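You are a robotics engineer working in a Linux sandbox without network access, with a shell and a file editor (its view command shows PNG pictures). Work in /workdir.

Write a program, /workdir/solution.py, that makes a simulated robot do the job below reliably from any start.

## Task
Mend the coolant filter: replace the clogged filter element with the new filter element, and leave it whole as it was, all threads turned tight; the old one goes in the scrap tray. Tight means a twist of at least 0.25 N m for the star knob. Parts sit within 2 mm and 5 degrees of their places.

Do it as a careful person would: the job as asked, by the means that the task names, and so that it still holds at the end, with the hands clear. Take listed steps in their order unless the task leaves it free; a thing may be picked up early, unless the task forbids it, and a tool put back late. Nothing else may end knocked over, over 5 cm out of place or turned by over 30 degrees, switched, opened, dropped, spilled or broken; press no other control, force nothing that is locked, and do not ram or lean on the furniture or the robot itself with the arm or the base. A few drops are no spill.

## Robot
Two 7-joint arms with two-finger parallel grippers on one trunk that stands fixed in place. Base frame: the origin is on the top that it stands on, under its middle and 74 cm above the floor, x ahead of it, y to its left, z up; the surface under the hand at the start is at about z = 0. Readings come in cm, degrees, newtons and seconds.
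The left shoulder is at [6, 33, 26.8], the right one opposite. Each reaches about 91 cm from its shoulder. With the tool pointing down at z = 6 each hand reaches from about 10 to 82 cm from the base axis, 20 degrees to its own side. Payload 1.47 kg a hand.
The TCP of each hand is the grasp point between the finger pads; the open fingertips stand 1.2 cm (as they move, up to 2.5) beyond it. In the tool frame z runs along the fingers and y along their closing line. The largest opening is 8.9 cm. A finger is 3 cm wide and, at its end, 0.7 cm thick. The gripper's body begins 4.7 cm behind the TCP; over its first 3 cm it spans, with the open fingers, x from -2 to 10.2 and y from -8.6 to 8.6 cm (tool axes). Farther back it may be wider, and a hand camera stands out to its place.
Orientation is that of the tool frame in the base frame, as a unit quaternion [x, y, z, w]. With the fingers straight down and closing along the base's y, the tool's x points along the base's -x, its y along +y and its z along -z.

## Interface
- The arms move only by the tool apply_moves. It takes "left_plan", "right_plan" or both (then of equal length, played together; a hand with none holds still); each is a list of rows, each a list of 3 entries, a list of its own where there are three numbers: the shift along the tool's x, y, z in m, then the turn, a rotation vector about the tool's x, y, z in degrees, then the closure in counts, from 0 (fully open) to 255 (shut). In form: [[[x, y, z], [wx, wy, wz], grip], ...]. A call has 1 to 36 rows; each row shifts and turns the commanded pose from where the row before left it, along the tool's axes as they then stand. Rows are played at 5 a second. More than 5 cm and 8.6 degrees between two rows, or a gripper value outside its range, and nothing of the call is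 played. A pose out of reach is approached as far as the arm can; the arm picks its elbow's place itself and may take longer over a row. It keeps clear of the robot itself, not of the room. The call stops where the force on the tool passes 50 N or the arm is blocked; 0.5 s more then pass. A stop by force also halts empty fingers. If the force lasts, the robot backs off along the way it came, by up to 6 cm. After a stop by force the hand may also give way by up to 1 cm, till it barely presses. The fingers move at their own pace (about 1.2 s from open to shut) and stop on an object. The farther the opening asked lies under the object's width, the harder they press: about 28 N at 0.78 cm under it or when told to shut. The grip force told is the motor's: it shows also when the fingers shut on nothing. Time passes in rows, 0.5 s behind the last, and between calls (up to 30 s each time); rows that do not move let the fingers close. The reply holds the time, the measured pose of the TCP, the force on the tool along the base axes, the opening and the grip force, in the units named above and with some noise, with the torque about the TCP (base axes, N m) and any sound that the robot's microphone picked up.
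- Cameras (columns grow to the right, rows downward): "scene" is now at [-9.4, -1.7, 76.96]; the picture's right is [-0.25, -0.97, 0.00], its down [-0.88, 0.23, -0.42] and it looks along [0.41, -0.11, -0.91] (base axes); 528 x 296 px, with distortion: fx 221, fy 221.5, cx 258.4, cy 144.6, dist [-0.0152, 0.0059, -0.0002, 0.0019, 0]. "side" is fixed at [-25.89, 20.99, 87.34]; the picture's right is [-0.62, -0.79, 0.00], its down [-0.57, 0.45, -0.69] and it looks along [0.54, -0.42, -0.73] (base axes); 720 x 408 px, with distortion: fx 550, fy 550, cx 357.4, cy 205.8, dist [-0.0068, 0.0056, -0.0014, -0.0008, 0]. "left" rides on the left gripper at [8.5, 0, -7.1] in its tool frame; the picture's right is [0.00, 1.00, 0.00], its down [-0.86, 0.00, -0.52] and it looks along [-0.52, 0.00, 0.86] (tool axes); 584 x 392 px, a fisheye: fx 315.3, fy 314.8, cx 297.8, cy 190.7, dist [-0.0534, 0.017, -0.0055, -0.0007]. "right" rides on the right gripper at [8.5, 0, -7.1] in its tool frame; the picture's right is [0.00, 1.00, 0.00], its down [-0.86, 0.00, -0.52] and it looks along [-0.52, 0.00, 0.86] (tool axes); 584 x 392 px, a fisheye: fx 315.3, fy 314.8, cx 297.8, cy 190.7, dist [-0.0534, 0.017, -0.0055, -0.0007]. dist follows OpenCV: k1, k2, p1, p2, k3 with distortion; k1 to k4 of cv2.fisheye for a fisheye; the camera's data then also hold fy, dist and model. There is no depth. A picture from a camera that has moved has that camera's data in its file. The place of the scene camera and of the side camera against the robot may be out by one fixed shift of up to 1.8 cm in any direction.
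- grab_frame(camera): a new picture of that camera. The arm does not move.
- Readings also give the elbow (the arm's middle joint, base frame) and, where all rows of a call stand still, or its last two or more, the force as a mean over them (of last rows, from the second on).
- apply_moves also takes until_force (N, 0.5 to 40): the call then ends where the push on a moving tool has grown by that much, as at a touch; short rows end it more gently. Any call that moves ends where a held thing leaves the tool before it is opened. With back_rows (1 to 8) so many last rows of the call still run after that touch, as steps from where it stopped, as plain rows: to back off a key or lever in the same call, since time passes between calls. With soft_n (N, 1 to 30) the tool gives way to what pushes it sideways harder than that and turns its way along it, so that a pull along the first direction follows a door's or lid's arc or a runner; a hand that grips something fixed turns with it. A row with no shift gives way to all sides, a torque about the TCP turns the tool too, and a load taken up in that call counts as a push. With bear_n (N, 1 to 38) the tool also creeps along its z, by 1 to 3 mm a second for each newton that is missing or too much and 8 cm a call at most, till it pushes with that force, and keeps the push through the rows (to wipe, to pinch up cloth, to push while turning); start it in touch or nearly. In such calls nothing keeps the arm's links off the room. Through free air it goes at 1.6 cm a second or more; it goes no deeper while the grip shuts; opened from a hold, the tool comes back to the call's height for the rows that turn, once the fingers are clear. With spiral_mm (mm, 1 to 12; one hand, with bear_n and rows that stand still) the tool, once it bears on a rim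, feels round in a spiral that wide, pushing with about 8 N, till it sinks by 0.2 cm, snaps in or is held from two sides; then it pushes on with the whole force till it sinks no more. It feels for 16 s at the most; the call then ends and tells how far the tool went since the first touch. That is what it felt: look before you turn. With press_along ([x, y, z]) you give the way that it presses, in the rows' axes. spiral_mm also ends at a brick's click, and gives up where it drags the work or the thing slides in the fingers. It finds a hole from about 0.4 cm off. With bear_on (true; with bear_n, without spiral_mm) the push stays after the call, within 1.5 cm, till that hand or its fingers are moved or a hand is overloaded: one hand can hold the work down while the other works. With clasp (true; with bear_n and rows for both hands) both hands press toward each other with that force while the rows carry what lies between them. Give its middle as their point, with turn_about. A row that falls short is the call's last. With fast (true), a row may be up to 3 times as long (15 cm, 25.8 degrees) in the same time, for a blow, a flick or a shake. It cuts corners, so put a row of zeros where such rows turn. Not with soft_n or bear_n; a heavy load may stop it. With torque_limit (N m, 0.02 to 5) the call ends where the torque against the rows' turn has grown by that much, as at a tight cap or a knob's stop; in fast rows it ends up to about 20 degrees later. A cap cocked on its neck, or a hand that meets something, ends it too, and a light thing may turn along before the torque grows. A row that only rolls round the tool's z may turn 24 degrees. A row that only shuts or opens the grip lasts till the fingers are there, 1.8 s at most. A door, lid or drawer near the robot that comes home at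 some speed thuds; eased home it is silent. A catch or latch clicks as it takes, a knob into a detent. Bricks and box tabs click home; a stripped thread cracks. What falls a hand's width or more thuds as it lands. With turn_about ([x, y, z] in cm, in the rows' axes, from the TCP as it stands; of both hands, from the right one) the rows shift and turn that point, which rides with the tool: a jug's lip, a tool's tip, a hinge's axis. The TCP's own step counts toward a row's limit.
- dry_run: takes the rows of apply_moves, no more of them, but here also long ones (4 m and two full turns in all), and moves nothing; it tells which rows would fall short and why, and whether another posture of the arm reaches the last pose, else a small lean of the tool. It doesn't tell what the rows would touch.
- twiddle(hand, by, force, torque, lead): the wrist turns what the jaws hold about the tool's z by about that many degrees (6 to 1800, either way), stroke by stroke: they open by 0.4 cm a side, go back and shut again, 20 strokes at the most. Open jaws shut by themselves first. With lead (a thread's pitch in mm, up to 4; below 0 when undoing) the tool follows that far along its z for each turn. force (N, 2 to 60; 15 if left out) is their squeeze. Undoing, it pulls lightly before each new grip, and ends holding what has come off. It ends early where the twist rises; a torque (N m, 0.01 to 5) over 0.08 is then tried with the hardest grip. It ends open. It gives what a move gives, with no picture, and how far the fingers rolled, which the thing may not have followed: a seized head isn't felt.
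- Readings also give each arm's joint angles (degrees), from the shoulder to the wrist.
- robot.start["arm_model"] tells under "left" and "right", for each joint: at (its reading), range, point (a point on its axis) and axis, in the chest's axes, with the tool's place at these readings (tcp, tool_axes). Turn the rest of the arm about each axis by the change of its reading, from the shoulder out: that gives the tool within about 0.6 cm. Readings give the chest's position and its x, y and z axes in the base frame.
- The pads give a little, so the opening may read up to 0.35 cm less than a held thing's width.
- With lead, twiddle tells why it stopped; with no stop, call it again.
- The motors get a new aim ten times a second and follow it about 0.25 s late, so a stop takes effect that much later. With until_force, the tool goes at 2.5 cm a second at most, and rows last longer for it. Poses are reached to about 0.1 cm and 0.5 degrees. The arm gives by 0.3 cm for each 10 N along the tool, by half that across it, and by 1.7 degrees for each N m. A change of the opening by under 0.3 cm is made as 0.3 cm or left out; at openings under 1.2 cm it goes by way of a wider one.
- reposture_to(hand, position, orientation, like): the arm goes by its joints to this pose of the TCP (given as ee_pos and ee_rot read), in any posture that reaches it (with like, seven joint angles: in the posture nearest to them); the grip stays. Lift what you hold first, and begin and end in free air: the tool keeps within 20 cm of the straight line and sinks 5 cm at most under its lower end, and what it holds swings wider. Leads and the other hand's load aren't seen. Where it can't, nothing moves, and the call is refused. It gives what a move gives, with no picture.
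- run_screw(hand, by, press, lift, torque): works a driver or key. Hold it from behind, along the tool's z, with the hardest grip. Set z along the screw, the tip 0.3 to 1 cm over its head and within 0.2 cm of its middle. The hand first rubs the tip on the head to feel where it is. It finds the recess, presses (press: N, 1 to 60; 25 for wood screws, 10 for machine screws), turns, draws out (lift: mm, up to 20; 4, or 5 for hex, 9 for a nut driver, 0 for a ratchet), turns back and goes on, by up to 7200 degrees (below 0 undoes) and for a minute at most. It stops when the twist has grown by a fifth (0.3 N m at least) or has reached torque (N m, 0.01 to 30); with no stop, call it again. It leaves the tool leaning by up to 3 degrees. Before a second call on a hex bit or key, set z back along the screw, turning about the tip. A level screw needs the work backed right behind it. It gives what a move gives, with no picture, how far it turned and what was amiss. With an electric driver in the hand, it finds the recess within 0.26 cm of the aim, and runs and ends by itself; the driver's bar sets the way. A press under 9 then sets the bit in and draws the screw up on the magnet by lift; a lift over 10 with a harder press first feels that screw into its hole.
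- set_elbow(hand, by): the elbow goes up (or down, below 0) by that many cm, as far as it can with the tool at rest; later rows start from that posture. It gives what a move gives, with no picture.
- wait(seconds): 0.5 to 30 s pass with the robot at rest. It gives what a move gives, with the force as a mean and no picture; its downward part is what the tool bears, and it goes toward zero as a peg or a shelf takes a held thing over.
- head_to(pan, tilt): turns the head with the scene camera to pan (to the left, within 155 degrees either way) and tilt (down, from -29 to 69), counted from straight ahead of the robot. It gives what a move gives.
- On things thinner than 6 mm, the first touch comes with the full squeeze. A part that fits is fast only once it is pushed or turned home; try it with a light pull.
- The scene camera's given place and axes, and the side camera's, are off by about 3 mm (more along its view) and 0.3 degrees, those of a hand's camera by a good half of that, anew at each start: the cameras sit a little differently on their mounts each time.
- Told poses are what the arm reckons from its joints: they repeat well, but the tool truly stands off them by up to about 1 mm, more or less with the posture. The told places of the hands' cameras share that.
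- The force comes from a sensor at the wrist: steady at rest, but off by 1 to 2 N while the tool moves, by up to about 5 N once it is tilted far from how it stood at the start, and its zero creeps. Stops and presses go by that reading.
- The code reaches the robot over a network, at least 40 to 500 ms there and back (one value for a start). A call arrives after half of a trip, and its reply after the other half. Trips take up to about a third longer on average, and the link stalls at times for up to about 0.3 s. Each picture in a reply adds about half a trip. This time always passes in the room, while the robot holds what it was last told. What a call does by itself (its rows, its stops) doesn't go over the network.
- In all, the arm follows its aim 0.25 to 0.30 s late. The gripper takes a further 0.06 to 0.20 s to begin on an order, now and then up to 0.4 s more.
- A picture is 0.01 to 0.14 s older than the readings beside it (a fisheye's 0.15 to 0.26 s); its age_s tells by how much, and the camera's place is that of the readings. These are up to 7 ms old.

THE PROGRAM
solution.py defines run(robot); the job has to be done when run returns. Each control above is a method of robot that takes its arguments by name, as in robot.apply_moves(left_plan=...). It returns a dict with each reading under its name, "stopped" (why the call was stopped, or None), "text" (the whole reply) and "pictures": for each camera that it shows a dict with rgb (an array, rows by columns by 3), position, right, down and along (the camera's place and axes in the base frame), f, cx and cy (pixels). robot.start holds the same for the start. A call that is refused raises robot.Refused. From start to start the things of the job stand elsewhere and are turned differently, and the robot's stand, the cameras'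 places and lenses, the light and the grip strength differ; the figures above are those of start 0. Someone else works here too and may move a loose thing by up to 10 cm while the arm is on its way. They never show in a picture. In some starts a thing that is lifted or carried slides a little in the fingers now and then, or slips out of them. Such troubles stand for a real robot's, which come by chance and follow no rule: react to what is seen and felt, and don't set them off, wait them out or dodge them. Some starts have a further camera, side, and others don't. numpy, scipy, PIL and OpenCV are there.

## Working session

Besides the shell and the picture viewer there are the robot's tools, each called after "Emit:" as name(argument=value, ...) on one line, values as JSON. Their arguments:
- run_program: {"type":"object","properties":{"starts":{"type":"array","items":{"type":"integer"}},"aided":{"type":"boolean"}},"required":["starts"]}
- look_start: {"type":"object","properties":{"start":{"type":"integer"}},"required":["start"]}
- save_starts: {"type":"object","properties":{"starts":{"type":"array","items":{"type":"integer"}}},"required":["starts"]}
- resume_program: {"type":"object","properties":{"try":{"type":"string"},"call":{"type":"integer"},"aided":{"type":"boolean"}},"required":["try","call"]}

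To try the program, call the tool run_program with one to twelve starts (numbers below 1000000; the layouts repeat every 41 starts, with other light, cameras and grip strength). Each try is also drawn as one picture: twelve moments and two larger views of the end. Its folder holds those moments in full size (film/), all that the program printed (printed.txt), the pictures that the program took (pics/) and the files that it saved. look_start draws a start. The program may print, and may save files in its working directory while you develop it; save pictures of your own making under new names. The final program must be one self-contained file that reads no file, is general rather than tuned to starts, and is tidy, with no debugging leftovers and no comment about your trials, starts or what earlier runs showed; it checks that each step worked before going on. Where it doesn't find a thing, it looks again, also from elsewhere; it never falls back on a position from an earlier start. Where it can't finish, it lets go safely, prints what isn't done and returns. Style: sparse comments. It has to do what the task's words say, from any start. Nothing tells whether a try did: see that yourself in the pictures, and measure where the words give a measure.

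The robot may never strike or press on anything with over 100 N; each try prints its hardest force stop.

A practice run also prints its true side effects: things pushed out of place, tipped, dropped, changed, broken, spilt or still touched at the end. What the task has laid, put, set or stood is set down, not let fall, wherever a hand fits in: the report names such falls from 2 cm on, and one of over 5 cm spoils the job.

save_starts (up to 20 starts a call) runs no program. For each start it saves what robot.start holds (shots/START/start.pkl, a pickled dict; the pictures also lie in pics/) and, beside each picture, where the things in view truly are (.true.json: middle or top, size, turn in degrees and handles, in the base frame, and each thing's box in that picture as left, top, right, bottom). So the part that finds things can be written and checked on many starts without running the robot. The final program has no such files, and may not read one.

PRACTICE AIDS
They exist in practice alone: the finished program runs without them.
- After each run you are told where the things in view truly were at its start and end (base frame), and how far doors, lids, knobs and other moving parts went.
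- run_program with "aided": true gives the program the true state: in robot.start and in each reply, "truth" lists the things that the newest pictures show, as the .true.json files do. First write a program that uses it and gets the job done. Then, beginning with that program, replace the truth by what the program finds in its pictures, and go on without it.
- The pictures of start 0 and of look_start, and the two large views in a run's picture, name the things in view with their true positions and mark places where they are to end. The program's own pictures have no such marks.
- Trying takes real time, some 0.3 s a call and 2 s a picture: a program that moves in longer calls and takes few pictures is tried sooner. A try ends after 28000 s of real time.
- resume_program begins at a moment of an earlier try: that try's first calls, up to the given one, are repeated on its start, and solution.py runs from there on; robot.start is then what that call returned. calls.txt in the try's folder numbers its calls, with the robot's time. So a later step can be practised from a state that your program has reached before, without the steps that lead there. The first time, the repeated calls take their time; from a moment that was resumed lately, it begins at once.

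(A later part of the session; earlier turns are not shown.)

```bash
cd /workdir; cat src/b2_vision.py
```

```text
# ---------------------------------------------------------------- seeing

def ramp(value, width):
    return np.clip(0.5 + value / width, 0, 1).astype(np.float32)


def colour_maps(rgb):
    """How well each pixel fits each colour, judged against the green of the bench."""
    log = np.log(cv2.GaussianBlur(rgb, (0, 0), 0.6) + 4)
    u, v, light = log[..., 0] - log[..., 1], log[..., 2] - log[..., 1], log.mean(-1)
    green = (u < -0.1) & (v < -0.08) & (v > -0.5) & (light > 3.4)
    if green.sum() > 2000:
        u, v, light = (c - np.median(c[green]) for c in (u, v, light))
    else:
        u, v, light = u + 0.22, v + 0.18, light - 4.6
    warm, ungreen = u - v, ramp(u + 0.35 * v - 0.125, 0.08)
    red = ramp(u - 0.65, 0.2) * ramp(v + 0.2 * u, 0.15)
    copper = np.maximum(ramp(warm - 0.42, 0.2), ramp(light - 0.4, 0.2) * ramp(warm - 0.14, 0.08)) * ungreen * (1 - red)
    return {
        'bench': (1 - ungreen) * ramp(0.32 - abs(warm), 0.1) * ramp(light + 1.4, 0.3),
        'blue': ramp(-warm - 0.3, 0.2),
        'red': red,
        'copper': copper,
        'shiny': np.maximum(copper, 0.7 * ramp(-0.6 - light, 0.4)),
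        'tan': ungreen * ramp(warm - 0.2, 0.12) * ramp(0.85 - warm, 0.2) * ramp(light + 1.2, 0.3),
        'brown': ungreen * ramp(warm - 0.15, 0.15) * ramp(-0.8 - light, 0.4) * (1 - red),
        'white': ungreen * ramp(0.28 - abs(warm - 0.07), 0.12) * ramp(light + 0.15, 0.4),
        'grey': ungreen * ramp(0.3 - abs(warm - 0.2), 0.15) * ramp(0.2 - light, 0.3) * ramp(light + 1.9, 0.4),
        'black': ungreen * ramp(0.22 - abs(warm - 0.05), 0.12) * ramp(0.15 - light, 0.3),
        'hole': ramp(-0.6 - light, 1.2),
    }


def finger_boxes(width):
    """Finger, knuckle and palm on the +y side as (x, y, z) ranges in the tool frame."""
    half, reach = width / 2, finger_reach(width)
    return (((-1.55, 1.55), (half, half + 0.8), (reach - 4, reach)),
            ((-1.55, 1.55), (half, half + 1.7), (reach - 5, reach - 1.6)),
            ((-1.8, 1.8), (half + 0.3, half + 3.6), (-6, reach - 3.6)),
            ((-2.0, 2.0), (0, 8.6), (-6, -4.4)))


class View:
    """A picture with its camera; for a hand's camera also the tool's pose and the camera's mounting error."""

    def __init__(self, picture, arm=None):
        self.rgb = np.asarray(picture['rgb'], np.float32)
        self.told = np.array(picture['position'], float), np.array([picture[k] for k in ('right', 'down', 'along')])
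        self.focal = np.array([picture['f'], picture.get('fy', picture['f'])])
        self.middle = np.array([picture['cx'], picture['cy']])
        self.dist = np.array(picture.get('dist', np.zeros(5)), float)
        self.fisheye = picture.get('model') == 'fisheye'
        self.correct(np.zeros(6) if arm is None else arm.camera_error)
        self.maps = colour_maps(self.rgb)
        self.tone = np.sqrt(cv2.GaussianBlur(self.rgb, (0, 0), 0.6) + 4)
        self.clear = np.ones(self.rgb.shape[:2], np.float32)
        if self.fisheye:
            rows, cols = np.indices(self.clear.shape)
            self.clear[np.hypot(cols - self.middle[0], rows - self.middle[1]) > 0.97 * self.focal[0]] = 0
        if arm is not None:
            self.tool = Pose(arm.pos, arm.rot)
            for box in finger_boxes(arm.width):
                corners = np.stack(np.meshgrid(*(np.linspace(*r, 4) for r in box)), -1).reshape(-1, 3)
                self.hide(corners)
                self.hide(corners * [1, -1, 1])

    def correct(self, error):
        place, axes = self.told
        self.eye = place + error[:3] @ axes
        self.axes = Rotation.from_rotvec(error[3:] @ axes).apply(axes)

    def hide(self, points):
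        """Count what lies behind the hull of these points of the tool frame as out of sight."""
        pixels = self.project(self.tool.foot + self.tool.rot.apply(points))
        hull = cv2.convexHull(np.round(pixels[pixels[:, 0] > -900]).astype(np.int32))
        cv2.fillConvexPoly(self.clear, hull, 0)
        cv2.polylines(self.clear, [hull], True, 0, 2)

    def project(self, points):
        p, k = (points - self.eye) @ self.axes.T, self.dist
        off = np.maximum(np.hypot(p[..., 0], p[..., 1]), 1e-9)
        angle = np.arctan2(off, p[..., 2])
        if self.fisheye:
            t = angle ** 2
            flat = p[..., :2] * (angle * (1 + t * (k[0] + t * (k[1] + t * (k[2] + t * k[3])))) / off)[..., None]
        else:
            x, y = (p[..., i] / np.maximum(p[..., 2], 1e-3) for i in (0, 1))
            t = np.minimum(x * x + y * y, 9)
            gain = 1 + t * (k[0] + t * (k[1] + t * k[4]))
            flat = np.stack([x * gain + 2 * k[2] * x * y + k[3] * (t + 2 * x * x),
                             y * gain + 2 * k[3] * x * y + k[2] * (t + 2 * y * y)], -1)
        pixels = flat * self.focal + self.middle
        pixels[angle > (1.45 if self.fisheye else 1.05)] = -999
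        return pixels.astype(np.float32)

    @staticmethod
    def sample(image, pixels):
        return cv2.remap(image, pixels, None, cv2.INTER_LINEAR)

    def plan_view(self, colours, points):
        """The colours' maps and what is in sight, at a grid of points."""
        pixels = self.project(points)
        clear = self.sample(self.clear, pixels)
        return np.max([self.sample(self.maps[c], pixels) for c in colours], 0) * clear, clear


def plane_grid(centre, radius, step, z):
    ticks = np.arange(-radius, radius + step / 2, step)
    return np.stack(np.meshgrid(centre[0] + ticks, centre[1] + ticks, [z], indexing='ij'), -1)[:, :, 0]


def star(drum, angle):
    """The drum's radius at these angles, in radians."""
    inward = abs((drum.lobes * angle / np.pi + 1) % 2 - 1)
    return drum.radius + bool(drum.lobes) * (0.18 - 0.36 * inward)


def cast(part, pose, eye, rays):
    """For each ray the number of the drum that it meets first: -1 for none, -2 for a bore."""
    turn = pose.rot.as_matrix()
    o, d = (eye - pose.foot) @ turn, rays @ turn
    flat = d[..., 0] ** 2 + d[..., 1] ** 2 + 1e-12
    nearest = -(o[0] * d[..., 0] + o[1] * d[..., 1]) / flat
    miss = o[0] ** 2 + o[1] ** 2 - nearest ** 2 * flat
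    rise = np.where(abs(d[..., 2]) < 1e-9, 1e-9, d[..., 2])
    first, label = np.full(flat.shape, np.inf), np.full(flat.shape, -1)
    for i, drum in enumerate(part.drums):
        half = np.sqrt(np.maximum(drum.radius ** 2 - miss, 0) / flat)
        ends = (drum.low - o[2]) / rise, (drum.high - o[2]) / rise
        enter = np.maximum(nearest - half, np.minimum(*ends))
        hit = (enter < np.minimum(nearest + half, np.maximum(*ends))) & (enter < first)
        first[hit], label[hit] = enter[hit], i
        if drum.bore:
            on_end = hit & (enter == ends[i > 0])
            label[on_end & (miss + (enter - nearest) ** 2 * flat < drum.bore ** 2)] = -2
    return label


class Patch:
    """A small square of a view round a point, on which poses of a part are scored by their colours."""

    def __init__(self, view, part, centre, margin, size=44):
        self.part, self.eye = part, view.eye
        sight = unit(centre - view.eye)
        across = unit(np.cross(sight, view.axes[1]))
        ticks = np.linspace(-1, 1, size) * (np.hypot(part.radius, part.height / 2) + margin)
        points = centre + ticks[None, :, None] * across + ticks[:, None, None] * np.cross(sight, across)
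        self.rays, pixels = points - view.eye, view.project(points)
        self.clear = view.sample(view.clear, pixels)
        self.fits = [view.sample(view.maps[d.colour], pixels) for d in part.drums]
        self.alike = np.max(self.fits, 0)
        self.bore = np.maximum(view.sample(view.maps['hole'], pixels), 0.5 * self.alike)

    def score(self, pose):
        """Near 1 where the part covers its colours and no more of them lie round it; and the share in sight."""
        label = cast(self.part, pose, self.eye, self.rays)
        covered = label != -1
        inside = covered * self.clear
        if inside.sum() < 8:
            return 0.0, 0.0
        fit = np.select([label == -2] + [label == i for i in range(len(self.fits))], [self.bore] + self.fits)
        rim = (cv2.dilate(covered.astype(np.uint8), np.ones((5, 5))) > covered) * self.clear
        value = (fit * inside).sum() / inside.sum() - 0.6 * (self.alike * rim).sum() / (rim.sum() + 1)
        return value, inside.sum() / covered.sum()


def agreement(patches, pose):
    values, shares = np.array([p.score(pose) for p in patches]).T
    return (values * shares ** 2).sum() / max((shares ** 2).sum() + 0.1, 0.6)


def likeness(part, views, pose):
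    return agreement([Patch(v, part, pose.at(part.height / 2), 0.8 * part.radius + 0.5) for v in views], pose)


def hull_points(part, pose, margin=0.0):
    ring = toward(np.arange(0, 360, 30))
    local = [(d.radius + margin) * ring + z * UP for d in part.drums for z in (d.low, d.high)]
    return pose.foot + pose.rot.apply(np.vstack(local))


def outline(part, pose, eye):
    """Visible points on the borders of the part's colours, their outward normals and the colour inside."""
    angle = (np.arange(56) + 0.5) * 2 * np.pi / 56
    turn = pose.rot.as_matrix()
    local_eye = (eye - pose.foot) @ turn
    points, tangents, colours, lobed = [], [], [], []
    for drum in part.drums:
        def ring(a, z):
            return star(drum, a)[:, None] * toward(np.degrees(a)) + z * UP
        curves = [(ring(angle, z), ring(angle + 0.01, z) - ring(angle - 0.01, z), drum.colour)
                  for z in (drum.low, drum.high)]
        away = np.hypot(*local_eye[:2])
        if away > drum.radius and not drum.lobes:
            heights = np.arange(drum.low + 0.15, drum.high, 0.3)[:, None] * UP
            for side in (1, -1):
                graze = toward(heading(local_eye) + side * np.degrees(np.arccos(drum.radius / away)))
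                curves.append((drum.radius * graze + heights, UP + 0 * heights, drum.colour))
        if drum.bore and drum.low > 0 and drum.colour in ('black', 'blue'):
            round_ = toward(np.degrees(angle[::2]))
            curves.append((drum.bore * round_ + drum.high * UP, np.cross(UP, round_), 'hole'))
        for curve, tangent, colour in curves:
            points.append(curve)
            tangents.append(tangent)
            colours += [colour] * len(curve)
            lobed += [drum.lobes > 0 and colour != 'hole'] * len(curve)
    local, colours, lobed = np.vstack(points), np.array(colours), np.array(lobed)
    points = local @ turn.T + pose.foot
    normals = unit(np.cross(np.vstack(tangents) @ turn.T, points - eye))

    # A lobed rim is judged by the round rim that stands for it.
    mean_radius = max([d.radius for d in part.drums if d.lobes] + [0])
    radial = unit(local * [1, 1, 0])
    tests = np.where(lobed[:, None], (mean_radius * radial + local * UP) @ turn.T + pose.foot, points)
    across = np.where(lobed[:, None], unit(np.cross(np.cross(UP, radial) @ turn.T, tests - eye)), normals)
    names = np.array([d.colour for d in part.drums] + ['hole', ''])
    behind, ahead = (names[cast(part, pose, eye, tests + s * across - eye)] == colours for s in (-0.02, 0.02))
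    keep = (behind != ahead) & (colours != 'shiny')
    return points[keep], (normals * np.where(behind, 1, -1)[:, None])[keep], colours[keep]


def edge_offsets(view, points, normals, colours, reach):
    """How far along each normal, in pixels, the picture has the border, and how clearly."""
    scale = np.linalg.norm(points - view.eye, axis=1) / view.focal[0]
    steps = np.arange(-reach - 2, reach + 2.1, 0.5)
    pixels = view.project(points[:, None] + (scale[:, None] * steps)[..., None] * normals[:, None])
    tone, fit = view.sample(view.tone, pixels), np.zeros(pixels.shape[:2])
    for colour in set(colours):
        fit[colours == colour] = view.sample(view.maps[colour], pixels)[colours == colour]
    jump = np.linalg.norm(tone[:, 2:] - tone[:, :-2], axis=-1)[:, 2:-2]
    inner, outer = (np.pad(fit, ((0, 0), (1, 1)), 'edge')[:, s] for s in (slice(0, -8), slice(8, None)))
    clear = cv2.erode(view.sample(view.clear, pixels), np.ones((1, 5)))[:, 3:-3] > 0.99
    steps = steps[3:-3]
    peak = (jump[:, 1:-1] >= jump[:, :-2]) & (jump[:, 1:-1] > jump[:, 2:])
    merit = np.minimum(jump, 2.0) * (0.08 + np.maximum(inner - outer, 0) + 0.15 * inner) * clear
    merit = (merit * np.exp(-0.5 * (steps / (reach + 1)) ** 2))[:, 1:-1] * peak
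    rows, best = np.arange(len(points)), merit.argmax(1) + 1
    a, b, c = (jump[rows, best + i] for i in (-1, 0, 1))
    offsets = steps[best] + 0.25 * np.clip((c - a) / np.maximum(2 * b - a - c, 1e-6), -1, 1)
    return offsets, np.clip(merit.max(1) / 0.3, 0, 1), scale, clear[:, len(steps) // 2]


def refine(part, views, guess, shift, turn, calibrate=None, reaches=(7, 7, 5, 3, 3, 2, 2)):
    """Fit the outline to the pictures' edges. shift and turn are the doubts about the guess along its own axes.

    With calibrate (an arm) its camera's mounting error is fitted too. Returns the pose and the share of the
    outline that lies on an edge.
    """
    doubt = np.r_[shift, np.radians(turn), [0.25] * 3, [0.004] * 3]
    state, pose, frame = np.zeros(12), guess, guess.rot.as_matrix()
    if calibrate is None:
        doubt[6:] = 1e-7
    else:
        state[6:] = calibrate.camera_error
    pivot = part.height / 2
    quality = 0.0
    for reach in reaches:
        normal, side = np.diag(1 / doubt ** 2), -state / doubt ** 2
        good = total = 0
        for view in views:
            points, normals, colours = outline(part, pose, view.eye)
            if not len(points):
                continue
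            offsets, clarity, scale, clear = edge_offsets(view, points, normals, colours, reach)
            slope = np.c_[normals @ frame, np.cross(points - pose.at(pivot), normals) @ frame,
                          -normals @ view.axes.T, -np.cross(points - view.eye, normals) @ view.axes.T] / scale[:, None]
            weight = 0.5 * clarity / (1 + (offsets / (0.3 * reach)) ** 2)
            normal += slope.T @ (slope * weight[:, None])
            side += slope.T @ (weight * offsets)
            good += (clarity * (abs(offsets) < 1.2))[clear].sum()
            total += clear.sum()
        quality = good / max(total, 15)
        state += np.linalg.solve(normal, side)
        rot = guess.rot * Rotation.from_rotvec(state[3:6])
        pose = Pose(guess.at(pivot) + frame @ state[:3] - rot.apply(pivot * UP), rot)
        if calibrate is not None:
            calibrate.camera_error = state[6:].copy()
            for view in views:
                view.correct(state[6:])
    return pose, quality


def settle(part, views, guess, shift, turn, **options):
    """refine(), tried at several spins where the part has lobes."""
    if not any(d.lobes for d in part.drums):
        return refine(part, views, guess, shift, (*turn, 1e-3), **options)
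    spun = (Pose(guess.foot, guess.rot * Rotation.from_euler('z', a, degrees=True)) for a in np.arange(4) * LOBE / 4)
    return max((refine(part, views, pose, shift, (*turn, 15), **options) for pose in spun), key=lambda r: r[1])


def resting(part, place, tilt, bearing=0.0):
    """The part at rest on the point, with its middle above it."""
    rot = Rotation.from_euler('ZY', [bearing, tilt], degrees=True)
    return Pose(place + part.sag(tilt) * UP - rot.apply(part.height / 2 * UP) * [1, 1, 0], rot)


def spots_like(part, view, centre, radius, floor, tilt, count):
    """Places on the floor where the view shows a patch of about the part's colours and size."""
    step, size = part.radius / 4, part.radius * (1.3 if part.tall and tilt else 1)
    z = resting(part, floor * UP, tilt).at(part.height / 2)[2]
    colours = {d.colour for d in part.drums}
    if part in (OLD, NEW) and not tilt:
        z, colours = floor + part.height, {part.drums[-1].colour}
    grid = plane_grid(centre, radius + 2 * size, step, z)
    seen, _ = view.plan_view(colours, grid)
    response = cv2.GaussianBlur(seen, (0, 0), 0.55 * size / step) - cv2.GaussianBlur(seen, (0, 0), 1.2 * size / step)
    peaks = (response == cv2.dilate(response, np.ones((5, 5)))) & (response > 0.08)
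    peaks &= np.linalg.norm(grid[..., :2] - centre[:2], axis=-1) <= radius
    return [at_height(p, floor) for p in grid[peaks][np.argsort(-response[peaks])[:count]]]


def climb(part, patches, place, tilt, bearing, steps):
    """Shift and turn a resting pose to where it scores best."""
    best = agreement(patches, resting(part, place, tilt, bearing))
    for step in steps:
        moves = [(step * toward(a), 0) for a in (0, 90, 180, 270)]
        moves += [(0, s * 30 * step / part.radius) for s in (1, -1) if tilt % 180]
        for _ in range(3):
            before = best
            for shift, turn in moves:
                value = agreement(patches, resting(part, place + shift, tilt, bearing + turn))
                if value > best:
                    best, place, bearing = value, place + shift, bearing + turn
            if best == before:
                break
    return best, place, tilt, bearing


def search(part, views, centre, radius, rests=(0,), floor=0.0, count=5):
    """Resting poses within the radius that the views bear out, the best first, as (score, pose)."""
    places = []
    for view in views:
        for tilt in (0, 90) if part.tall and len(rests) > 1 else rests[:1]:
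            for place in spots_like(part, view, centre, radius, floor, tilt, count):
                if all(apart(place, other) > 0.6 * part.radius for other in places):
                    places.append(place)
    trials = []
    for place in places:
        patches = [Patch(v, part, place + min(part.height, 3 * part.radius) / 2 * UP, 0.8 * part.radius + 0.5) for v in views]
        patches = [p for p in patches if p.clear.mean() > 0.2]
        if patches:
            starts = [max((agreement(patches, resting(part, place, tilt, b)), b)
                          for b in (range(0, 360, 30) if tilt % 180 else [0])) for tilt in rests]
            trials.append((max(starts)[0], place, patches, [b for _, b in starts]))
    found = []
    for _, place, patches, bearings in sorted(trials, key=lambda t: -t[0])[:count]:
        steps = part.radius * np.array([0.3, 0.12, 0.05])
        for tilt, bearing in zip(rests, bearings):
            score, *state = climb(part, patches, place, tilt, bearing, steps)
            found.append((score, resting(part, *state)))
    return sorted(found, key=lambda f: -f[0])


def find_tray(views, centre, radius):
    """Middle of the red tray's floor, or None."""
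    grid = plane_grid(centre, radius + 10, 0.5, 1.7)
    red, clear = np.sum([view.plan_view(['red'], grid) for view in views], 0)
    evidence = (2 * red - clear) / np.maximum(clear, 1)
    offsets = plane_grid((0, 0), 11, 0.5, 0)
    best, place = 0.3, None
    for angle in range(0, 180, 10):
        beyond = np.maximum(*(abs(offsets @ toward(angle + 90 * i)) - TRAY_SIZE[i] / 2 for i in (0, 1)))
        kernel = (beyond < 0).astype(np.float32)
        response = cv2.filter2D(evidence, -1, kernel / kernel.sum(), borderType=cv2.BORDER_CONSTANT)
        if response.max() > best:
            best, place = response.max(), at_height(grid.reshape(-1, 3)[response.argmax()], TRAY_FLOOR)
    return place
```

```bash
cd /workdir; cat src/c_arm.py
```

```text
# ---------------------------------------------------------------- moving

MAX_OPEN = 8.9


def finger_reach(width):
    return np.interp(width, [0, 2.3, 3.3, 4.4, 5.4, 6.8, 8.9], [2.4, 2.5, 2.42, 2.32, 2.21, 1.91, 1.2])


def counts(width):
    return int(np.clip(round((MAX_OPEN - width) / 0.0349), 0, 255))


class Arm:
    """One arm. Its twist is the hand's yaw against the line from the shoulder, which the last joint has to make."""

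    def __init__(self, robot, side):
        self.robot, self.side, self.state = robot, side, robot.start
        self.sign = 1 if side == 'left' else -1
        self.base = at_height(np.add(robot.start['arm_model'][side]['point'][0], robot.start['chest position']), 0)
        self.closure = 0
        self.camera_error = np.zeros(6)

    def read(self, name):
        return self.state[f'{self.side}_{name}']

    @property
    def pos(self):
        return np.array(self.read('ee_pos'), float)

    @property
    def rot(self):
        return Rotation.from_quat(self.read('ee_rot'))

    @property
    def width(self):
        return self.read('gripper_width')

    def bearing(self, point):
        return heading(point - self.base)

    @property
    def twist(self):
        return self.polar(self.pos, self.rot)[3]

    def polar(self, pos, rot):
        yaw, fingers = heading(rot.apply([0, 1, 0])) + 90, rot.apply(UP)
        lean = np.degrees(np.arctan2(fingers @ toward(yaw), -fingers[2]))
        return np.array([apart(pos, self.base), self.bearing(pos), pos[2], wrap(yaw - self.bearing(pos)), lean])

    def route(self, pos, rot, height):
        """Poses that go up, swing round the shoulder within the wrist's range, and come down."""
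        up, over = (at_height(p, max(p[2], height)) for p in (self.pos, pos))
        a, b = self.polar(up, self.rot), self.polar(over, rot)
        steps = int(max(abs(b - a)[1] / 12, abs(b - a)[3] / 30, 1))
        poses = [(up, self.rot)]
        for share in np.arange(1, steps) / steps:
            radius, bearing, z, twist, lean = a + (b - a) * share
            poses.append((self.base + radius * toward(bearing) + z * UP, attitude(bearing + twist, lean)))
        return poses + [(over, rot), (pos, rot)]

    def rows(self, poses, step=4.0, turn=8.0):
        pos, rot = self.pos, self.rot
        rows = []
        for goal, goal_rot in poses:
            spin = (rot.inv() * goal_rot).as_rotvec(degrees=True)
            n = int(np.ceil(max(np.linalg.norm(goal - pos) / step, np.linalg.norm(spin) / turn) - 0.02))
            for _ in range(n):
                rows.append([(rot.inv().apply(goal - pos) / n / 100).tolist(), (spin / n).tolist(), self.closure])
                rot = rot * Rotation.from_rotvec(spin / n, degrees=True)
            pos = goal
        return rows

    def still(self, n):
        return [[[0, 0, 0], [0, 0, 0], self.closure]] * n

    def roll(self, angle, step=23.5, follow_thread=True):
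        """Rows that turn the hand about the fingers; a positive angle drives a right-hand thread in."""
        n = int(np.ceil(abs(angle) / step))
        return [[[0, 0, follow_thread * PITCH * angle / 360 / n / 100], [0, 0, angle / n], self.closure]] * n

    def play(self, rows, **options):
        """True if all rows were played to their end."""
        for i in range(0, len(rows), 36):
            self.state = self.robot.apply_moves(**{f'{self.side}_plan': rows[i:i + 36]}, **options)
            if self.state['stopped'] or 'out of reach' in self.state['text']:
                return False
        return True

    def can_follow(self, poses):
        rows = self.rows(poses, step=400, turn=360)
        return not rows or 'fall short' not in self.robot.dry_run(**{f'{self.side}_plan': rows[:36]})['text']

    def follow(self, poses, step=4.0):
        if not self.play(self.rows(poses, step) + self.still(2)):
            raise Trouble(f'the {self.side} arm was stopped on its way')

    def trim(self, pos, rot):
        for _ in range(3):
            if np.linalg.norm(self.pos - pos) < 0.035 and (self.rot.inv() * rot).magnitude() < 0.005:
                return
            self.follow([(pos, rot)])

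    def feel(self, pos, rot, force=4.5):
        """Move to the pose; True if something was touched before it."""
        return not self.play(self.rows([(pos, rot)], step=0.5), until_force=force)

    def grip(self, width):
        if self.closure != counts(width):
            self.closure = counts(width)
            self.play(self.still(1))

    def raise_elbow(self):
        if abs(self.read('joint angles')[2]) > 30:
            self.state = self.robot.set_elbow(hand=self.side, by=20)

    def reposture(self, pos, twist):
        self.follow([(at_height(self.pos, max(self.pos[2], 38)), self.rot)])
        bearing = self.bearing(pos)
        self.state = self.robot.reposture_to(
            hand=self.side, position=pos.tolist(), orientation=attitude(bearing + twist).as_quat().tolist(),
            like=[float(a) for a in (-self.sign * bearing, -10, 0, 85, 0, 105, self.sign * twist)])
        self.raise_elbow()
```

```bash
cd /workdir; cat src/d_job.py
```

```text
def hand_points(width):
    """Points on the underside of the hand, in the tool frame."""
    half = width / 2
    points = [(x, side * y, z) for side in (1, -1) for x in (-1.5, 0, 1.5)
              for y, z in ((half + 0.6, finger_reach(width)), (half + 1.7, 0.3), (half + 3.6, -2))]
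    points += [(x, y, -4.7) for x in np.linspace(-2, 10.2, 7) for y in np.linspace(-8.6, 8.6, 9)]
    points += [(x, y, z) for x in np.linspace(-4.5, 10.5, 7) for y in (-5, -2.5, 0, 2.5, 5) for z in (-9, -15)]
    return np.array(points)


def slant(axis):
    """Angle of an axis in the tool frame, from straight up the fingers toward the camera."""
    return np.degrees(np.arctan2(axis[0], -axis[2]))


# ---------------------------------------------------------------- the job

LEAN_RANGE = -30, 60
TWISTS = range(-135, 136, 15)
STROKE = 5 * LOBE
SNUG, TIGHT = 0.2, 0.4      # N m


class Missing(Exception):
    """A thing is nowhere to be seen."""


@dataclass
class Move:
    """A pose to work at, the pose to come to it from, and how bad a choice it is."""
    cost: float
    pos: np.ndarray
    rot: Rotation
    hover: np.ndarray
    gap: float
    width: float = 0.0


@dataclass
class Load:
    part: Part
    width: float
    pose: Pose              # in the tool frame, as it is believed to be
    taken: Pose             # in the tool frame, as it was taken
    seen: Pose              # in the tool frame, as the camera then showed it
    sure: bool = True


class Job:
    def __init__(self, robot):
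        self.robot = robot
        self.arms = [Arm(robot, side) for side in ('left', 'right')]
        self.arm = self.axis = self.tray = self.load = None
        self.where, self.unsure, self.spoilt_spots = {}, set(), []
        self.tight = False
        self.cells = plane_grid((25, 0), 100, 1.0, 0)
        self.bare = np.zeros(self.cells.shape[:2], bool)

    # ---- what stands where

    def look(self):
        side = self.arm.side
        view = View(self.robot.grab_frame(camera=side)['pictures'][side], self.arm)
        near = np.linalg.norm(self.cells - view.eye, axis=-1) < 2.2 * view.eye[2]
        self.bare |= near & (view.plan_view(['bench'], self.cells)[0] > 0.7)
        return view

    def look_past_load(self, view=None):
        view = view or self.look()
        if self.load:
            view.hide(hull_points(self.load.part, self.load.pose, 0.3))
        return view

    def is_on_rod(self, pose):
        return apart(pose.foot, self.axis) < 1 and pose.tilt < 10

    def posts(self, but=None):
        """The known things as upright cylinders: middle, radius, top."""
        posts = [(np.zeros(3), 5.0, 80)] + [(arm.base, 7.0, 35) for arm in self.arms]
        if self.axis is not None:
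            posts += [(self.axis, 0.6, ROD_TOP), (self.axis, 4.3, BLOCK_TOP)]
        for part, pose in self.where.items():
            if part is not but and not (self.load and self.load.part is part):
                hull, middle = hull_points(part, pose), pose.at(part.height / 2)
                posts.append((middle, np.linalg.norm((hull - middle)[:, :2], axis=1).max(), hull[:, 2].max()))
        return posts

    def clash(self, move, posts):
        """How badly the hand would meet things, counting whatever is not bare bench as a doubt."""
        points = move.pos + move.rot.apply(hand_points(move.gap))
        cost = 20 * np.maximum(-points[:, 2], 0).sum()
        for middle, radius, top in posts:
            inside = radius + 1 - np.linalg.norm((points - middle)[:, :2], axis=1)
            cost += np.maximum(np.minimum(inside, top + 0.6 - points[:, 2]), 0).sum()
        i, j = np.clip(np.round(points - self.cells[0, 0]).astype(int), 0, len(self.bare) - 1).T[:2]
        return cost + (~self.bare[i, j] * np.interp(points[:, 2], [3, 5, 12], [0.4, 0.03, 0.005])).sum()

    def travel_height(self):
        hang = 2.6
        if self.load:
            hull = hull_points(self.load.part, self.load.pose)
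            askew = abs(slant(self.load.pose.axis)) > 10
            hang = max(hang, np.linalg.norm(hull, axis=1).max() if askew else hull[:, 2].max())
        return max([top for _, _, top in self.posts() if top < 30] + [ROD_TOP]) + 1.0 + hang

    def choose(self, moves, but=None, tries=40):
        """The best of the moves that the arm can make, or None."""
        posts = self.posts(but)
        for move in moves:
            move.cost += self.clash(move, posts)
        failed = []
        for move in sorted(moves, key=lambda m: m.cost):
            if len(failed) == tries or move.cost > 60:
                break
            if any(np.linalg.norm(move.pos - m.pos) < 1 and (move.rot * m.rot.inv()).magnitude() < 0.3 for m in failed) \
                    and len(failed) > 5:
                continue
            if self.arm.can_follow(self.arm.route(move.hover, move.rot, self.travel_height()) + [(move.pos, move.rot)]):
                return move
            failed.append(move)
        return None

    def travel(self, pos, rot):
        nearby = apart(pos, self.arm.pos) < 1.5 and (rot * self.arm.rot.inv()).magnitude() < 0.1
        self.arm.follow([(pos, rot)] if nearby else self.arm.route(pos, rot, self.travel_height()))

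    def survey(self, centre, height, twists=(-120, 0, 120)):
        """Views all round from above a place, or from as near it as the arm works well."""
        arm, views = self.arm, []
        bearing = arm.bearing(centre)
        if apart(centre, self.axis) > 1:
            centre = arm.base + np.clip(apart(centre, arm.base), min(apart(self.axis, arm.base), 38), 60) * toward(bearing)
        for twist in sorted(twists, key=lambda t: t * -np.sign(arm.twist + 0.01)):
            route = arm.route(at_height(centre, height), attitude(bearing + twist), self.travel_height())
            if arm.can_follow(route):
                arm.follow(route)
                views.append(self.look_past_load())
        return views

    def lookouts(self, first):
        ring = [self.axis + 18 * toward(self.arm.bearing(self.axis) + a) for a in (90, -90, 0, 180)]
        return [first] + [p for p in [self.axis] + ring if apart(p, first) > 8]

    # ---- finding the filter

    def choose_arm(self, place):
        arm = min(self.arms, key=lambda a: abs(apart(place, a.base) - 44) - (a.side == 'left'))
        if arm is not self.arm:
            idle = next(a for a in self.arms if a is not arm)
            idle.reposture(idle.base + 40 * toward(135 * idle.sign) + 40 * UP, 0)
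            arm.reposture(at_height(place, 36), 120 * np.sign(arm.twist + 0.01))
            self.arm = arm

    def filter_guesses(self):
        arms = {arm.side: arm for arm in self.arms}
        views = [View(picture, arms.get(name)) for name, picture in self.robot.start['pictures'].items()]
        for place in (None, (30, -5), (30, 35), (30, -40)):
            if place:
                self.axis = at_height(place, 0)
                self.choose_arm(self.axis)
                views = self.survey(self.axis, 38)
                self.robot.head_to(pan=float(heading(self.axis)), tilt=60)
                views.append(View(self.robot.grab_frame(camera='scene')['pictures']['scene']))
            found = search(FILTER, views, np.array([30.0, 0, 0]), 75, floor=FILTER.seat, count=8)
            yield from (pose for score, pose in found[:2] if score > 0.2)

    def find_filter(self):
        """Find the rod, and with the same views the error of the hand's camera."""
        for guess in self.filter_guesses():
            if not any(22 < apart(guess.foot, arm.base) < 66 for arm in self.arms):
                continue
            self.axis = at_height(guess.foot, 0)
            self.choose_arm(self.axis)
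            views = self.survey(self.axis, 34)
            found = search(FILTER, views, self.axis, 10, floor=FILTER.seat)
            if not found or found[0][0] < 0.45:
                continue
            pose = found[0][1]
            self.axis = at_height(pose.foot, 0)
            close = views + self.survey(self.axis, 22)
            for reaches in ((10, 8, 6, 4), (3, 3, 2, 2)):
                pose, quality = settle(FILTER, close, pose, (1, 1, 0.01), (0.01, 0.01), calibrate=self.arm, reaches=reaches)
            pose, quality = refine(FILTER, close, pose, (1, 1, 0.01), (0.01, 0.01, 15), self.arm, (3, 2, 2))
            if quality > 0.45:
                self.axis = at_height(pose.foot, 0)
                self.where = {p: standing(at_height(self.axis, p.seat)) for p in (OLD, RETAINER, BOWL, COLLAR, KNOB)}
                return views
            self.arm.camera_error = np.zeros(6)
        raise Missing('the filter')

    # ---- finding the loose things

    def seek_tray(self, views):
        for centre in self.lookouts(self.axis if self.tray is None else self.tray):
            self.tray = find_tray(views, self.axis, 55) if views else None
            if self.tray is not None:
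                return
            views = self.survey(centre, 32)
        raise Missing('the scrap tray')

    def floors(self, place):
        floors = [0.0]
        if apart(place, self.axis) < 8 or self.tray is not None and apart(place, self.tray) < 8:
            floors.append(TRAY_FLOOR)
        return floors + [BLOCK_TOP] * int(apart(place, self.axis) < 5.5)

    def candidates(self, part, views, centre, radius):
        found = []
        for floor in {0.0, *self.floors(centre), *[BLOCK_TOP] * int(apart(centre, self.axis) < radius)}:
            middle, extent = (self.axis, 5.5) if floor == BLOCK_TOP and radius > 6 else (centre, radius)
            found += [f for f in search(part, views, middle, extent, part.rests, floor)
                      if floor in self.floors(f[1].at(part.height / 2))]
        others = [(pose.at(p.height / 2), p.radius) for p, pose in self.where.items()
                  if p is not part and p not in self.unsure and not self.is_on_rod(pose)]
        others.append((self.axis, 2.2))
        return sorted((f for f in found if f[0] > 0.25 and
                       all(apart(f[1].at(part.height / 2), middle) > r for middle, r in others)), key=lambda f: -f[0])

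    def on_rod(self, part, views):
        """The part's pose if it is on the rod, at whatever height."""
        poses = [standing(at_height(self.axis, z)) for z in np.arange(part.seat, min(part.seat + 4.5, ROD_TOP + 0.2), 0.25)]
        score, pose = max(((likeness(part, views, p), p) for p in poses), key=lambda f: f[0])
        pose, quality = settle(part, views, pose, (0.04, 0.04, 0.4), (0.01, 0.01))
        return standing(at_height(self.axis, pose.foot[2])) if score > 0.4 and quality > 0.4 else None

    @staticmethod
    def measure(part, views, guess):
        level = abs(guess.tilt - 90) > 80
        doubts = ((0.5, 0.5, 0.02), (0.01, 0.01)) if level else ((0.25, 0.25, 0.25), (5, 5))
        pose, quality = settle(part, views, guess, *doubts)
        score = likeness(part, views, pose)
        return (score + 0.5 * quality if score > 0.4 and quality > 0.35 else 0), pose

    def inspect(self, part, place):
        """Look at a place closely from three sides; the part's pose if it is there."""
        views, yaws = [], []
        for _ in range(3):
            moves = []
            for twist in TWISTS[::2]:
                yaw = self.arm.bearing(place) + twist
                if all(abs(wrap(yaw - other)) > 75 for other in yaws):
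                    for away in (-5, 1, 7, 13):
                        pos = at_height(place + away * toward(yaw), max(self.travel_height(), 20) if part.tall or
                                        apart(place, self.axis) < 16 else 14)
                        cost = abs(away - 0.7 * part.height) / 3 + abs(twist - self.arm.twist) / 200 - abs(twist) / 150
                        moves.append(Move(cost, pos, attitude(yaw), pos, self.arm.width))
            move = self.choose(moves, tries=15)
            if move:
                self.travel(move.pos, move.rot)
                views.append(self.look())
                yaws.append(heading(move.rot.apply([1, 0, 0])))
        if not views:
            return None
        fits = [self.measure(part, views, pose) for _, pose in self.candidates(part, views, place, 5)[:5]]
        score, pose = max(fits, key=lambda f: f[0], default=(0, None))
        return pose if score else None

    def seek(self, part):
        """Look for a part, first where it was last, then all over the bench."""
        self.arm.grip(MAX_OPEN)
        last = self.where[part].at(part.height / 2) if part in self.where else self.axis
        tried = []
        for centre in self.lookouts(last):
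            views = self.survey(centre, 26 if centre is last else 32)
            pose = self.on_rod(part, views) if views and centre is last and apart(last, self.axis) < 4 else None
            for _, guess in self.candidates(part, views, centre, 45):
                place = guess.at(part.height / 2)
                if pose is None and all(apart(place, p) > 3 for p in tried) and len(tried) < 12:
                    tried.append(place)
                    pose = self.inspect(part, place)
            if pose:
                self.where[part] = pose
                self.unsure.discard(part)
                return
        raise Missing(f'the {part.name}')

    def confirm(self, part):
        """Measure the part from where the hand is; False if it is not as and about where it should be."""
        views, known = [self.look()], self.where[part]
        if self.is_on_rod(known):
            pose = self.on_rod(part, views)
        else:
            if abs(known.tilt - 90) > 80:
                floor = known.foot[2] - part.sag(known.tilt)
                found = search(part, views, known.foot, 3, (180 * round(known.tilt / 180),), floor)
                known = found[0][1] if found else known
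            score, pose = self.measure(part, views, known)
            pose = pose if score else None
        if pose is None:
            self.unsure.add(part)
        else:
            self.where[part] = pose
            self.unsure.discard(part)
        return pose is not None

    # ---- taking hold

    def grasps(self, part, pose):
        bearing, tilt = self.arm.bearing(pose.foot), pose.tilt
        if self.is_on_rod(pose):
            twists, leans = [-STROKE / 2 if part is KNOB else 0], [0]
        elif abs(tilt - 90) > 80:
            twists, leans = TWISTS, [0, 15, -15, 30, -30, 45, 60]
        else:
            twists = [t for t in wrap(heading(pose.axis) - bearing + np.array([0, 180])) if abs(t) < 165]
            leans = [-32, -20, 0, 15, 30, 45, 60] + [lean for lean in (tilt, -tilt) if -33 < lean < 60]
        floor = pose.foot[2] - part.sag(tilt)
        for twist in twists:
            for lean in leans:
                rot = attitude(bearing + twist, lean)
                side, fingers = rot.apply([1, 0, 0]), rot.apply(UP)
                askew = slant(rot.inv().apply(pose.axis))
                if abs(askew) < 3:
                    pos, gap, width = pose.at(part.hold + PAD), part.gap, part.width
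< truncated lines 316-388 >
...   """The held part's pose in the tool frame, and how well it fits."""
        doubts = (0.3, 0.1, 0.3), (0.7, 5)
        pose, quality = settle(part, [view], view.tool * guess, *doubts)
        if quality < 0.55:
            patch = Patch(view, part, (view.tool * guess).at(part.height / 2), 0.5 * part.radius + 1.2, 56)
            pivot = guess.at(part.hold)
            slid = []
            for turn in Rotation.from_euler('y', [[-24], [-16], [-8], [0], [8], [16], [24]], degrees=True):
                slid += [view.tool * Pose(pivot + turn.apply(guess.foot - pivot) + [x, 0, z], turn * guess.rot)
                         for x in (-0.6, -0.3, 0, 0.3, 0.6) for z in (-0.3, 0, 0.3, 0.6, 0.9, 1.3)]
            for start in sorted(slid, key=lambda p: -patch.score(p)[0])[:4]:
                other, other_quality = settle(part, [view], start, *doubts)
                if other_quality > quality + 0.08:
                    pose, quality = other, other_quality
        return view.tool.inv() * pose, quality

    def holding(self):
        return self.load is not None and self.arm.width > 0.6

    def check_load(self):
        """Allow for a slide in the fingers; gives the view of what lies beyond the load."""
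        load = self.load
        if not self.holding():
            raise Trouble(f'the {load.part.name} slipped out')
        view = self.look()
        seen, quality = self.in_hand(load.part, view, load.seen)
        middle = load.part.height / 2
        shift = (seen.at(middle) - load.seen.at(middle)) * [1, 0, 1]
        turn = wrap(slant(seen.axis) - slant(load.seen.axis))
        load.sure = quality > 0.3 and abs(self.arm.width - load.width) < 0.3
        load.pose = load.taken
        if load.sure and (np.linalg.norm(shift) > 0.12 or abs(turn) > 2.5):
            rot = Rotation.from_euler('y', -turn * (abs(turn) > 1.5), degrees=True) * load.taken.rot
            load.pose = Pose(load.taken.at(middle) + shift - rot.apply(middle * UP), rot)
        return self.look_past_load(view)

    def lift(self):
        arm, part = self.arm, self.load.part
        pose = Pose(arm.pos, arm.rot) * self.load.pose
        if self.is_on_rod(pose):
            arm.follow([(arm.pos + max(ROD_TOP + 1 - pose.foot[2], 0.5) * UP, arm.rot)], step=1.5)
        else:
            arm.follow([(arm.pos - 4 * arm.rot.apply(UP), arm.rot)], step=2.0)

    def release(self, gap):
        arm = self.arm
        arm.grip(gap)
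        self.load = None
        goal = arm.pos - 5.5 * arm.rot.apply(UP)
        if apart(arm.pos, self.axis) < 2:
            goal[2] = max(goal[2], ROD_TOP + 4)
        arm.follow([(goal, arm.rot)], step=2.5)

    def take(self, part):
        self.grasp(part)
        if part is KNOB and self.is_on_rod(self.where[part]):
            self.unscrew()
        self.lift()

    # ---- setting down

    def free_spots(self, part):
        def distance(point):
            return np.linalg.norm((self.cells - point)[..., :2], axis=-1)
        room = ndimage.distance_transform_edt(self.bare)
        extra = [(spot, 2, 0) for spot in self.spoilt_spots] + [(self.tray, 8, 0)] * (self.tray is not None)
        for middle, radius, top in self.posts(part) + extra:
            room = np.minimum(room, distance(middle) - radius - 3 * (top > 7))
        reach = distance(self.arm.base)
        cost = 0.3 * distance(self.axis) + 2 * np.maximum(8 - room, 0) + np.maximum(12 - self.cells[..., 0], 0) \
            + 1.2 * np.maximum(min(apart(self.axis, self.arm.base) + 4, 37) - reach, 0) + 2 * np.maximum(reach - 56, 0)
        cost[room < part.radius + 2] = np.inf
        for _ in range(6):
            best = np.unravel_index(cost.argmin(), cost.shape)
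            if np.isfinite(cost[best]):
                yield cost[best], self.cells[best]
                cost[distance(self.cells[best]) < 6] = np.inf

    def landings(self, places, leeway=(0,)):
        """Moves that set the load on one of the places, as nearly upright as the wrist allows."""
        part, held = self.load.part, self.load.pose
        askew = slant(held.axis)
        left_over = abs(askew - np.clip(askew, *LEAN_RANGE))
        rest = min([r for r in part.rests if r > left_over - 12] + [180])
        lean = np.clip(askew - np.sign(askew) * rest, *LEAN_RANGE)
        for cost, place in places:
            for twist in TWISTS:
                for extra in leeway:
                    rot = attitude(self.arm.bearing(place) + twist, lean + extra)
                    lowest = min(rot.apply(hull_points(part, held))[:, 2].min(),
                                 rot.apply(hand_points(self.arm.width))[:, 2].min())
                    pos = place - at_height(rot.apply(held.at(part.height / 2)), lowest)
                    yield Move(cost + abs(twist) / 100 + abs(extra) / 3, pos, rot, pos + 7 * UP, self.load.width + 2)

    def lower_onto(self, colour, places, leeway=(0,)):
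        """Set the load down on one of the places; False if that is not free and of this colour."""
        arm, part = self.arm, self.load.part
        move = self.choose(list(self.landings(places, leeway)))
        if move is None:
            raise Trouble(f'no place for the {part.name} is in reach')
        place = min((p for _, p in places), key=lambda p: apart(p, move.pos + move.rot.apply(self.load.pose.at(part.height / 2))))
        self.travel(move.hover, move.rot)
        planned = self.load.pose
        view = self.check_load()
        disc = plane_grid(place, part.radius + 1.5, 0.4, place[2])
        fit, clear = (m[np.linalg.norm(disc - place, axis=-1) < part.radius + 1.5] for m in view.plan_view([colour], disc))
        if clear.sum() > 8 and (fit > 0.4).sum() < 0.88 * (clear > 0.4).sum():
            self.spoilt_spots.append(place)
            return False
        if self.load.pose is not planned:
            move = min(self.landings([(0, place)], leeway), key=lambda m: (m.rot * move.rot.inv()).magnitude())
        arm.follow([(move.pos + (1.2 if self.load.sure else 3) * UP, move.rot)], step=2.5)
        if not arm.feel(move.pos - 1.2 * UP, move.rot, 4) and not arm.feel(move.pos - 2.5 * UP, move.rot, 4):
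            raise Trouble(f'the {part.name} did not touch down')
        if not self.holding():
            raise Trouble(f'the {part.name} slipped out')
        pose = Pose(arm.pos, arm.rot) * self.load.pose
        rest = min(part.rests, key=lambda r: abs(r - pose.tilt))
        self.where[part] = resting(part, at_height(pose.at(part.height / 2), place[2]), rest, heading(pose.axis))
        turned_up = abs(slant(self.load.pose.axis)) > 35 and rest == 0 and part is BOWL
        self.release(min(max(part.gap, self.load.width + 1.6), MAX_OPEN))
        if self.confirm(part) and turned_up:
            self.unsure.add(part)
        return True

    def set_down(self):
        for _ in range(4):
            if self.lower_onto('bench', list(self.free_spots(self.load.part))):
                return
        raise Trouble('there is no free place on the bench')

    def scrap(self):
        for _ in range(3):
            places = [(0, self.tray)] + [(2, self.tray + 2.2 * toward(a)) for a in range(0, 360, 60)]
            places = [(cost + max(22 - apart(p, self.arm.base), 0), p) for cost, p in places]
            if self.lower_onto('red', places, leeway=(0, -15, 15, -30)):
                return
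            self.seek_tray(self.survey(self.tray, 30))
        raise Trouble('the tray is not where it seemed to be')

    # ---- the rod and its thread

    def fit(self):
        arm, part = self.arm, self.load.part
        if abs(slant(self.load.pose.axis)) > 8:
            return self.set_down()
        yaw = arm.bearing(self.axis) + (3 * LOBE if part is KNOB else 0)
        hole = part.height if part is BOWL else 0

        def above(foot_height):
            rot = attitude(yaw, slant(self.load.pose.axis))
            return at_height(self.axis, foot_height + hole) - rot.apply(self.load.pose.at(hole)), rot

        self.travel(*above(ROD_TOP + 1.2))
        arm.raise_elbow()
        self.check_load()
        off = self.load.pose.at(part.hold) - self.load.taken.at(part.hold)
        if not self.load.sure or abs(slant(self.load.pose.axis)) > 6 or abs(off[0]) > 0.5 or off[2] > part.height / 4 + 0.15:
            return self.set_down()
        arm.trim(*above(ROD_TOP + 0.5))
        pos, rot = above(part.seat)
        arm.feel(pos - 0.6 * UP, rot, 6)
        if part is KNOB:
            self.screw_on()
        else:
            for _ in range(3):
                if arm.pos[2] - pos[2] < 0.3 or not self.holding():
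                    break
                arm.play(arm.still(10), bear_n=8, spiral_mm=4)
                arm.feel(at_height(arm.pos, pos[2] - 0.6), arm.rot, 6)
            if not self.holding() or arm.pos[2] - pos[2] + part.seat > ROD_TOP - 0.4:
                raise Trouble(f'the {part.name} did not go onto the rod')
        self.where[part] = standing(at_height(self.axis, part.seat))
        self.release(part.gap)
        self.confirm(part)

    def is_loose(self):
        """Pull lightly at the knob."""
        arm = self.arm
        before = arm.pos[2]
        arm.play([[[0, 0, -0.0025], [0, 0, 0], arm.closure]] + arm.still(3))
        loose = arm.pos[2] - before > 0.16
        if not loose:
            arm.play([[[0, 0, 0.0025], [0, 0, 0], arm.closure]])
        return loose

    def new_grip(self, twist):
        """Let go of the knob and take it again near this twist, a whole number of lobes on."""
        arm = self.arm
        turn = LOBE * round((arm.twist - twist) / LOBE)
        arm.closure = counts(KNOB.gap)
        if not arm.play(arm.still(3) + arm.roll(turn, follow_thread=False) if turn else arm.still(3)):
            raise Trouble('the hand could not turn back round the knob')
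        arm.grip(0)
        if abs(arm.width - KNOB.width) > 0.35:
            self.let_be(KNOB, KNOB.gap, 'it is not between the fingers')

    def unscrew(self):
        arm, load, start = self.arm, self.load, self.arm.pos[2]
        self.load = None
        for stroke in range(16):
            if stroke:
                self.new_grip(-STROKE / 2)
            arm.play(arm.roll(-STROKE) + arm.still(2))
            if self.is_loose():
                risen = standing(self.where[KNOB].foot + (arm.pos[2] - start) * UP)
                self.load = load
                return self.note_load(KNOB, risen, KNOB.gap)
        self.let_be(KNOB, KNOB.gap, 'it does not come off')

    def screw_on(self):
        arm = self.arm
        arm.play(arm.roll(6 * LOBE, follow_thread=False) + arm.still(2), bear_n=5)
        arm.play([[[0, 0, -0.001], [0, 0, 0], arm.closure]] + arm.still(2))
        if not self.holding() or self.is_loose():
            raise Trouble('the knob did not take the thread')
        self.load = None
        self.where[KNOB] = standing(at_height(self.axis, KNOB.seat))
        self.tight = snug = False
        for _ in range(20):
            self.new_grip(STROKE / 2 * (0.3 if snug else 1))
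            arm.play(arm.roll(70, step=2) if snug else arm.roll(STROKE), torque_limit=TIGHT if snug else SNUG)
            stiff = 'torque' in (arm.state['stopped'] or '')
            if snug and stiff:
                self.tight = True
                return
            snug = stiff
        self.let_be(KNOB, KNOB.gap, 'it does not get tight')

    # ---- the steps

    def is_seated(self, part):
        pose = self.where[part]
        return self.is_on_rod(pose) and abs(pose.foot[2] - part.seat) < 0.25 and (part is not KNOB or self.tight)

    def is_aside(self, part):
        return apart(self.where[part].at(part.height / 2), self.axis) > 7

    def is_scrapped(self, part):
        return apart(self.where[part].at(part.height / 2), self.tray) < 5.5

    def recover(self):
        """After a mishap: note a lost load, or set down what is still held."""
        load = self.load
        if load and self.holding():
            self.lift()
            self.set_down()
        elif load:
            self.where[load.part] = standing(at_height(self.arm.pos, 0))
            self.unsure.add(load.part)
            self.load = None
            self.arm.state = self.robot.wait(seconds=2)

    def step(self, part, put, done):
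        for _ in range(9):
            try:
                self.recover()
                if part in self.unsure or part not in self.where:
                    self.seek(part)
                    if done == self.is_scrapped:
                        self.seek_tray(self.survey(self.tray, 30))
                if done(part):
                    return
                self.take(part)
                put()
            except (Trouble, self.robot.Refused) as trouble:
                print(f'Trying again: {trouble}')
        raise Trouble(f'the {part.name} could not be brought to its place')

    def steps(self):
        yield 'find the filter, the tray and the new element', self.look_round
        for part in (KNOB, COLLAR, BOWL, RETAINER):
            yield f'take off the {part.name}', partial(self.step, part, self.set_down, self.is_aside)
        yield 'put the clogged element in the tray', partial(self.step, OLD, self.scrap, self.is_scrapped)
        for part in (NEW, RETAINER, BOWL, COLLAR, KNOB):
            yield f'fit the {part.name}', partial(self.step, part, self.fit, self.is_seated)
        yield 'check that the clogged element is in the tray', self.check_tray

    def look_round(self):
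        views = self.find_filter()
        self.seek_tray(views)
        found = [f for f in search(NEW, views, self.axis, 45) if f[0] > 0.4 and apart(f[1].foot, self.axis) > 4]
        if found:
            self.where[NEW] = found[0][1]
        else:
            self.seek(NEW)

    def check_tray(self):
        views = self.survey(self.tray, 26, twists=(0,))
        found = search(OLD, views, self.where[OLD].at(OLD.height / 2), 1.5, OLD.rests, TRAY_FLOOR)
        tray = find_tray(views, self.tray, 12) if views else None
        if not found or found[0][0] < 0.35 or tray is None or apart(tray, self.tray) > 3:
            self.unsure.add(OLD)
            self.step(OLD, self.scrap, self.is_scrapped)

    def withdraw(self):
        if self.arm is None:
            return
        for _ in range(2):
            try:
                self.recover()
            except (Trouble, self.robot.Refused):
                pass
        if not self.holding():
            self.arm.grip(MAX_OPEN)
        self.arm.play(self.arm.rows([(at_height(self.arm.pos, max(self.arm.pos[2], 30)), self.arm.rot)]))


def run(robot):
    job = Job(robot)
    steps = list(job.steps())
    try:
        while steps:
            steps[0][1]()
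            steps.pop(0)
        print('The filter has its new element, and the knob is tight.')
    except (Trouble, Missing, robot.Refused) as problem:
        print(f'Stopped: {"cannot find " * isinstance(problem, Missing)}{problem}')
        print('Not done: ' + '; '.join(name for name, _ in steps))
    job.withdraw()
```

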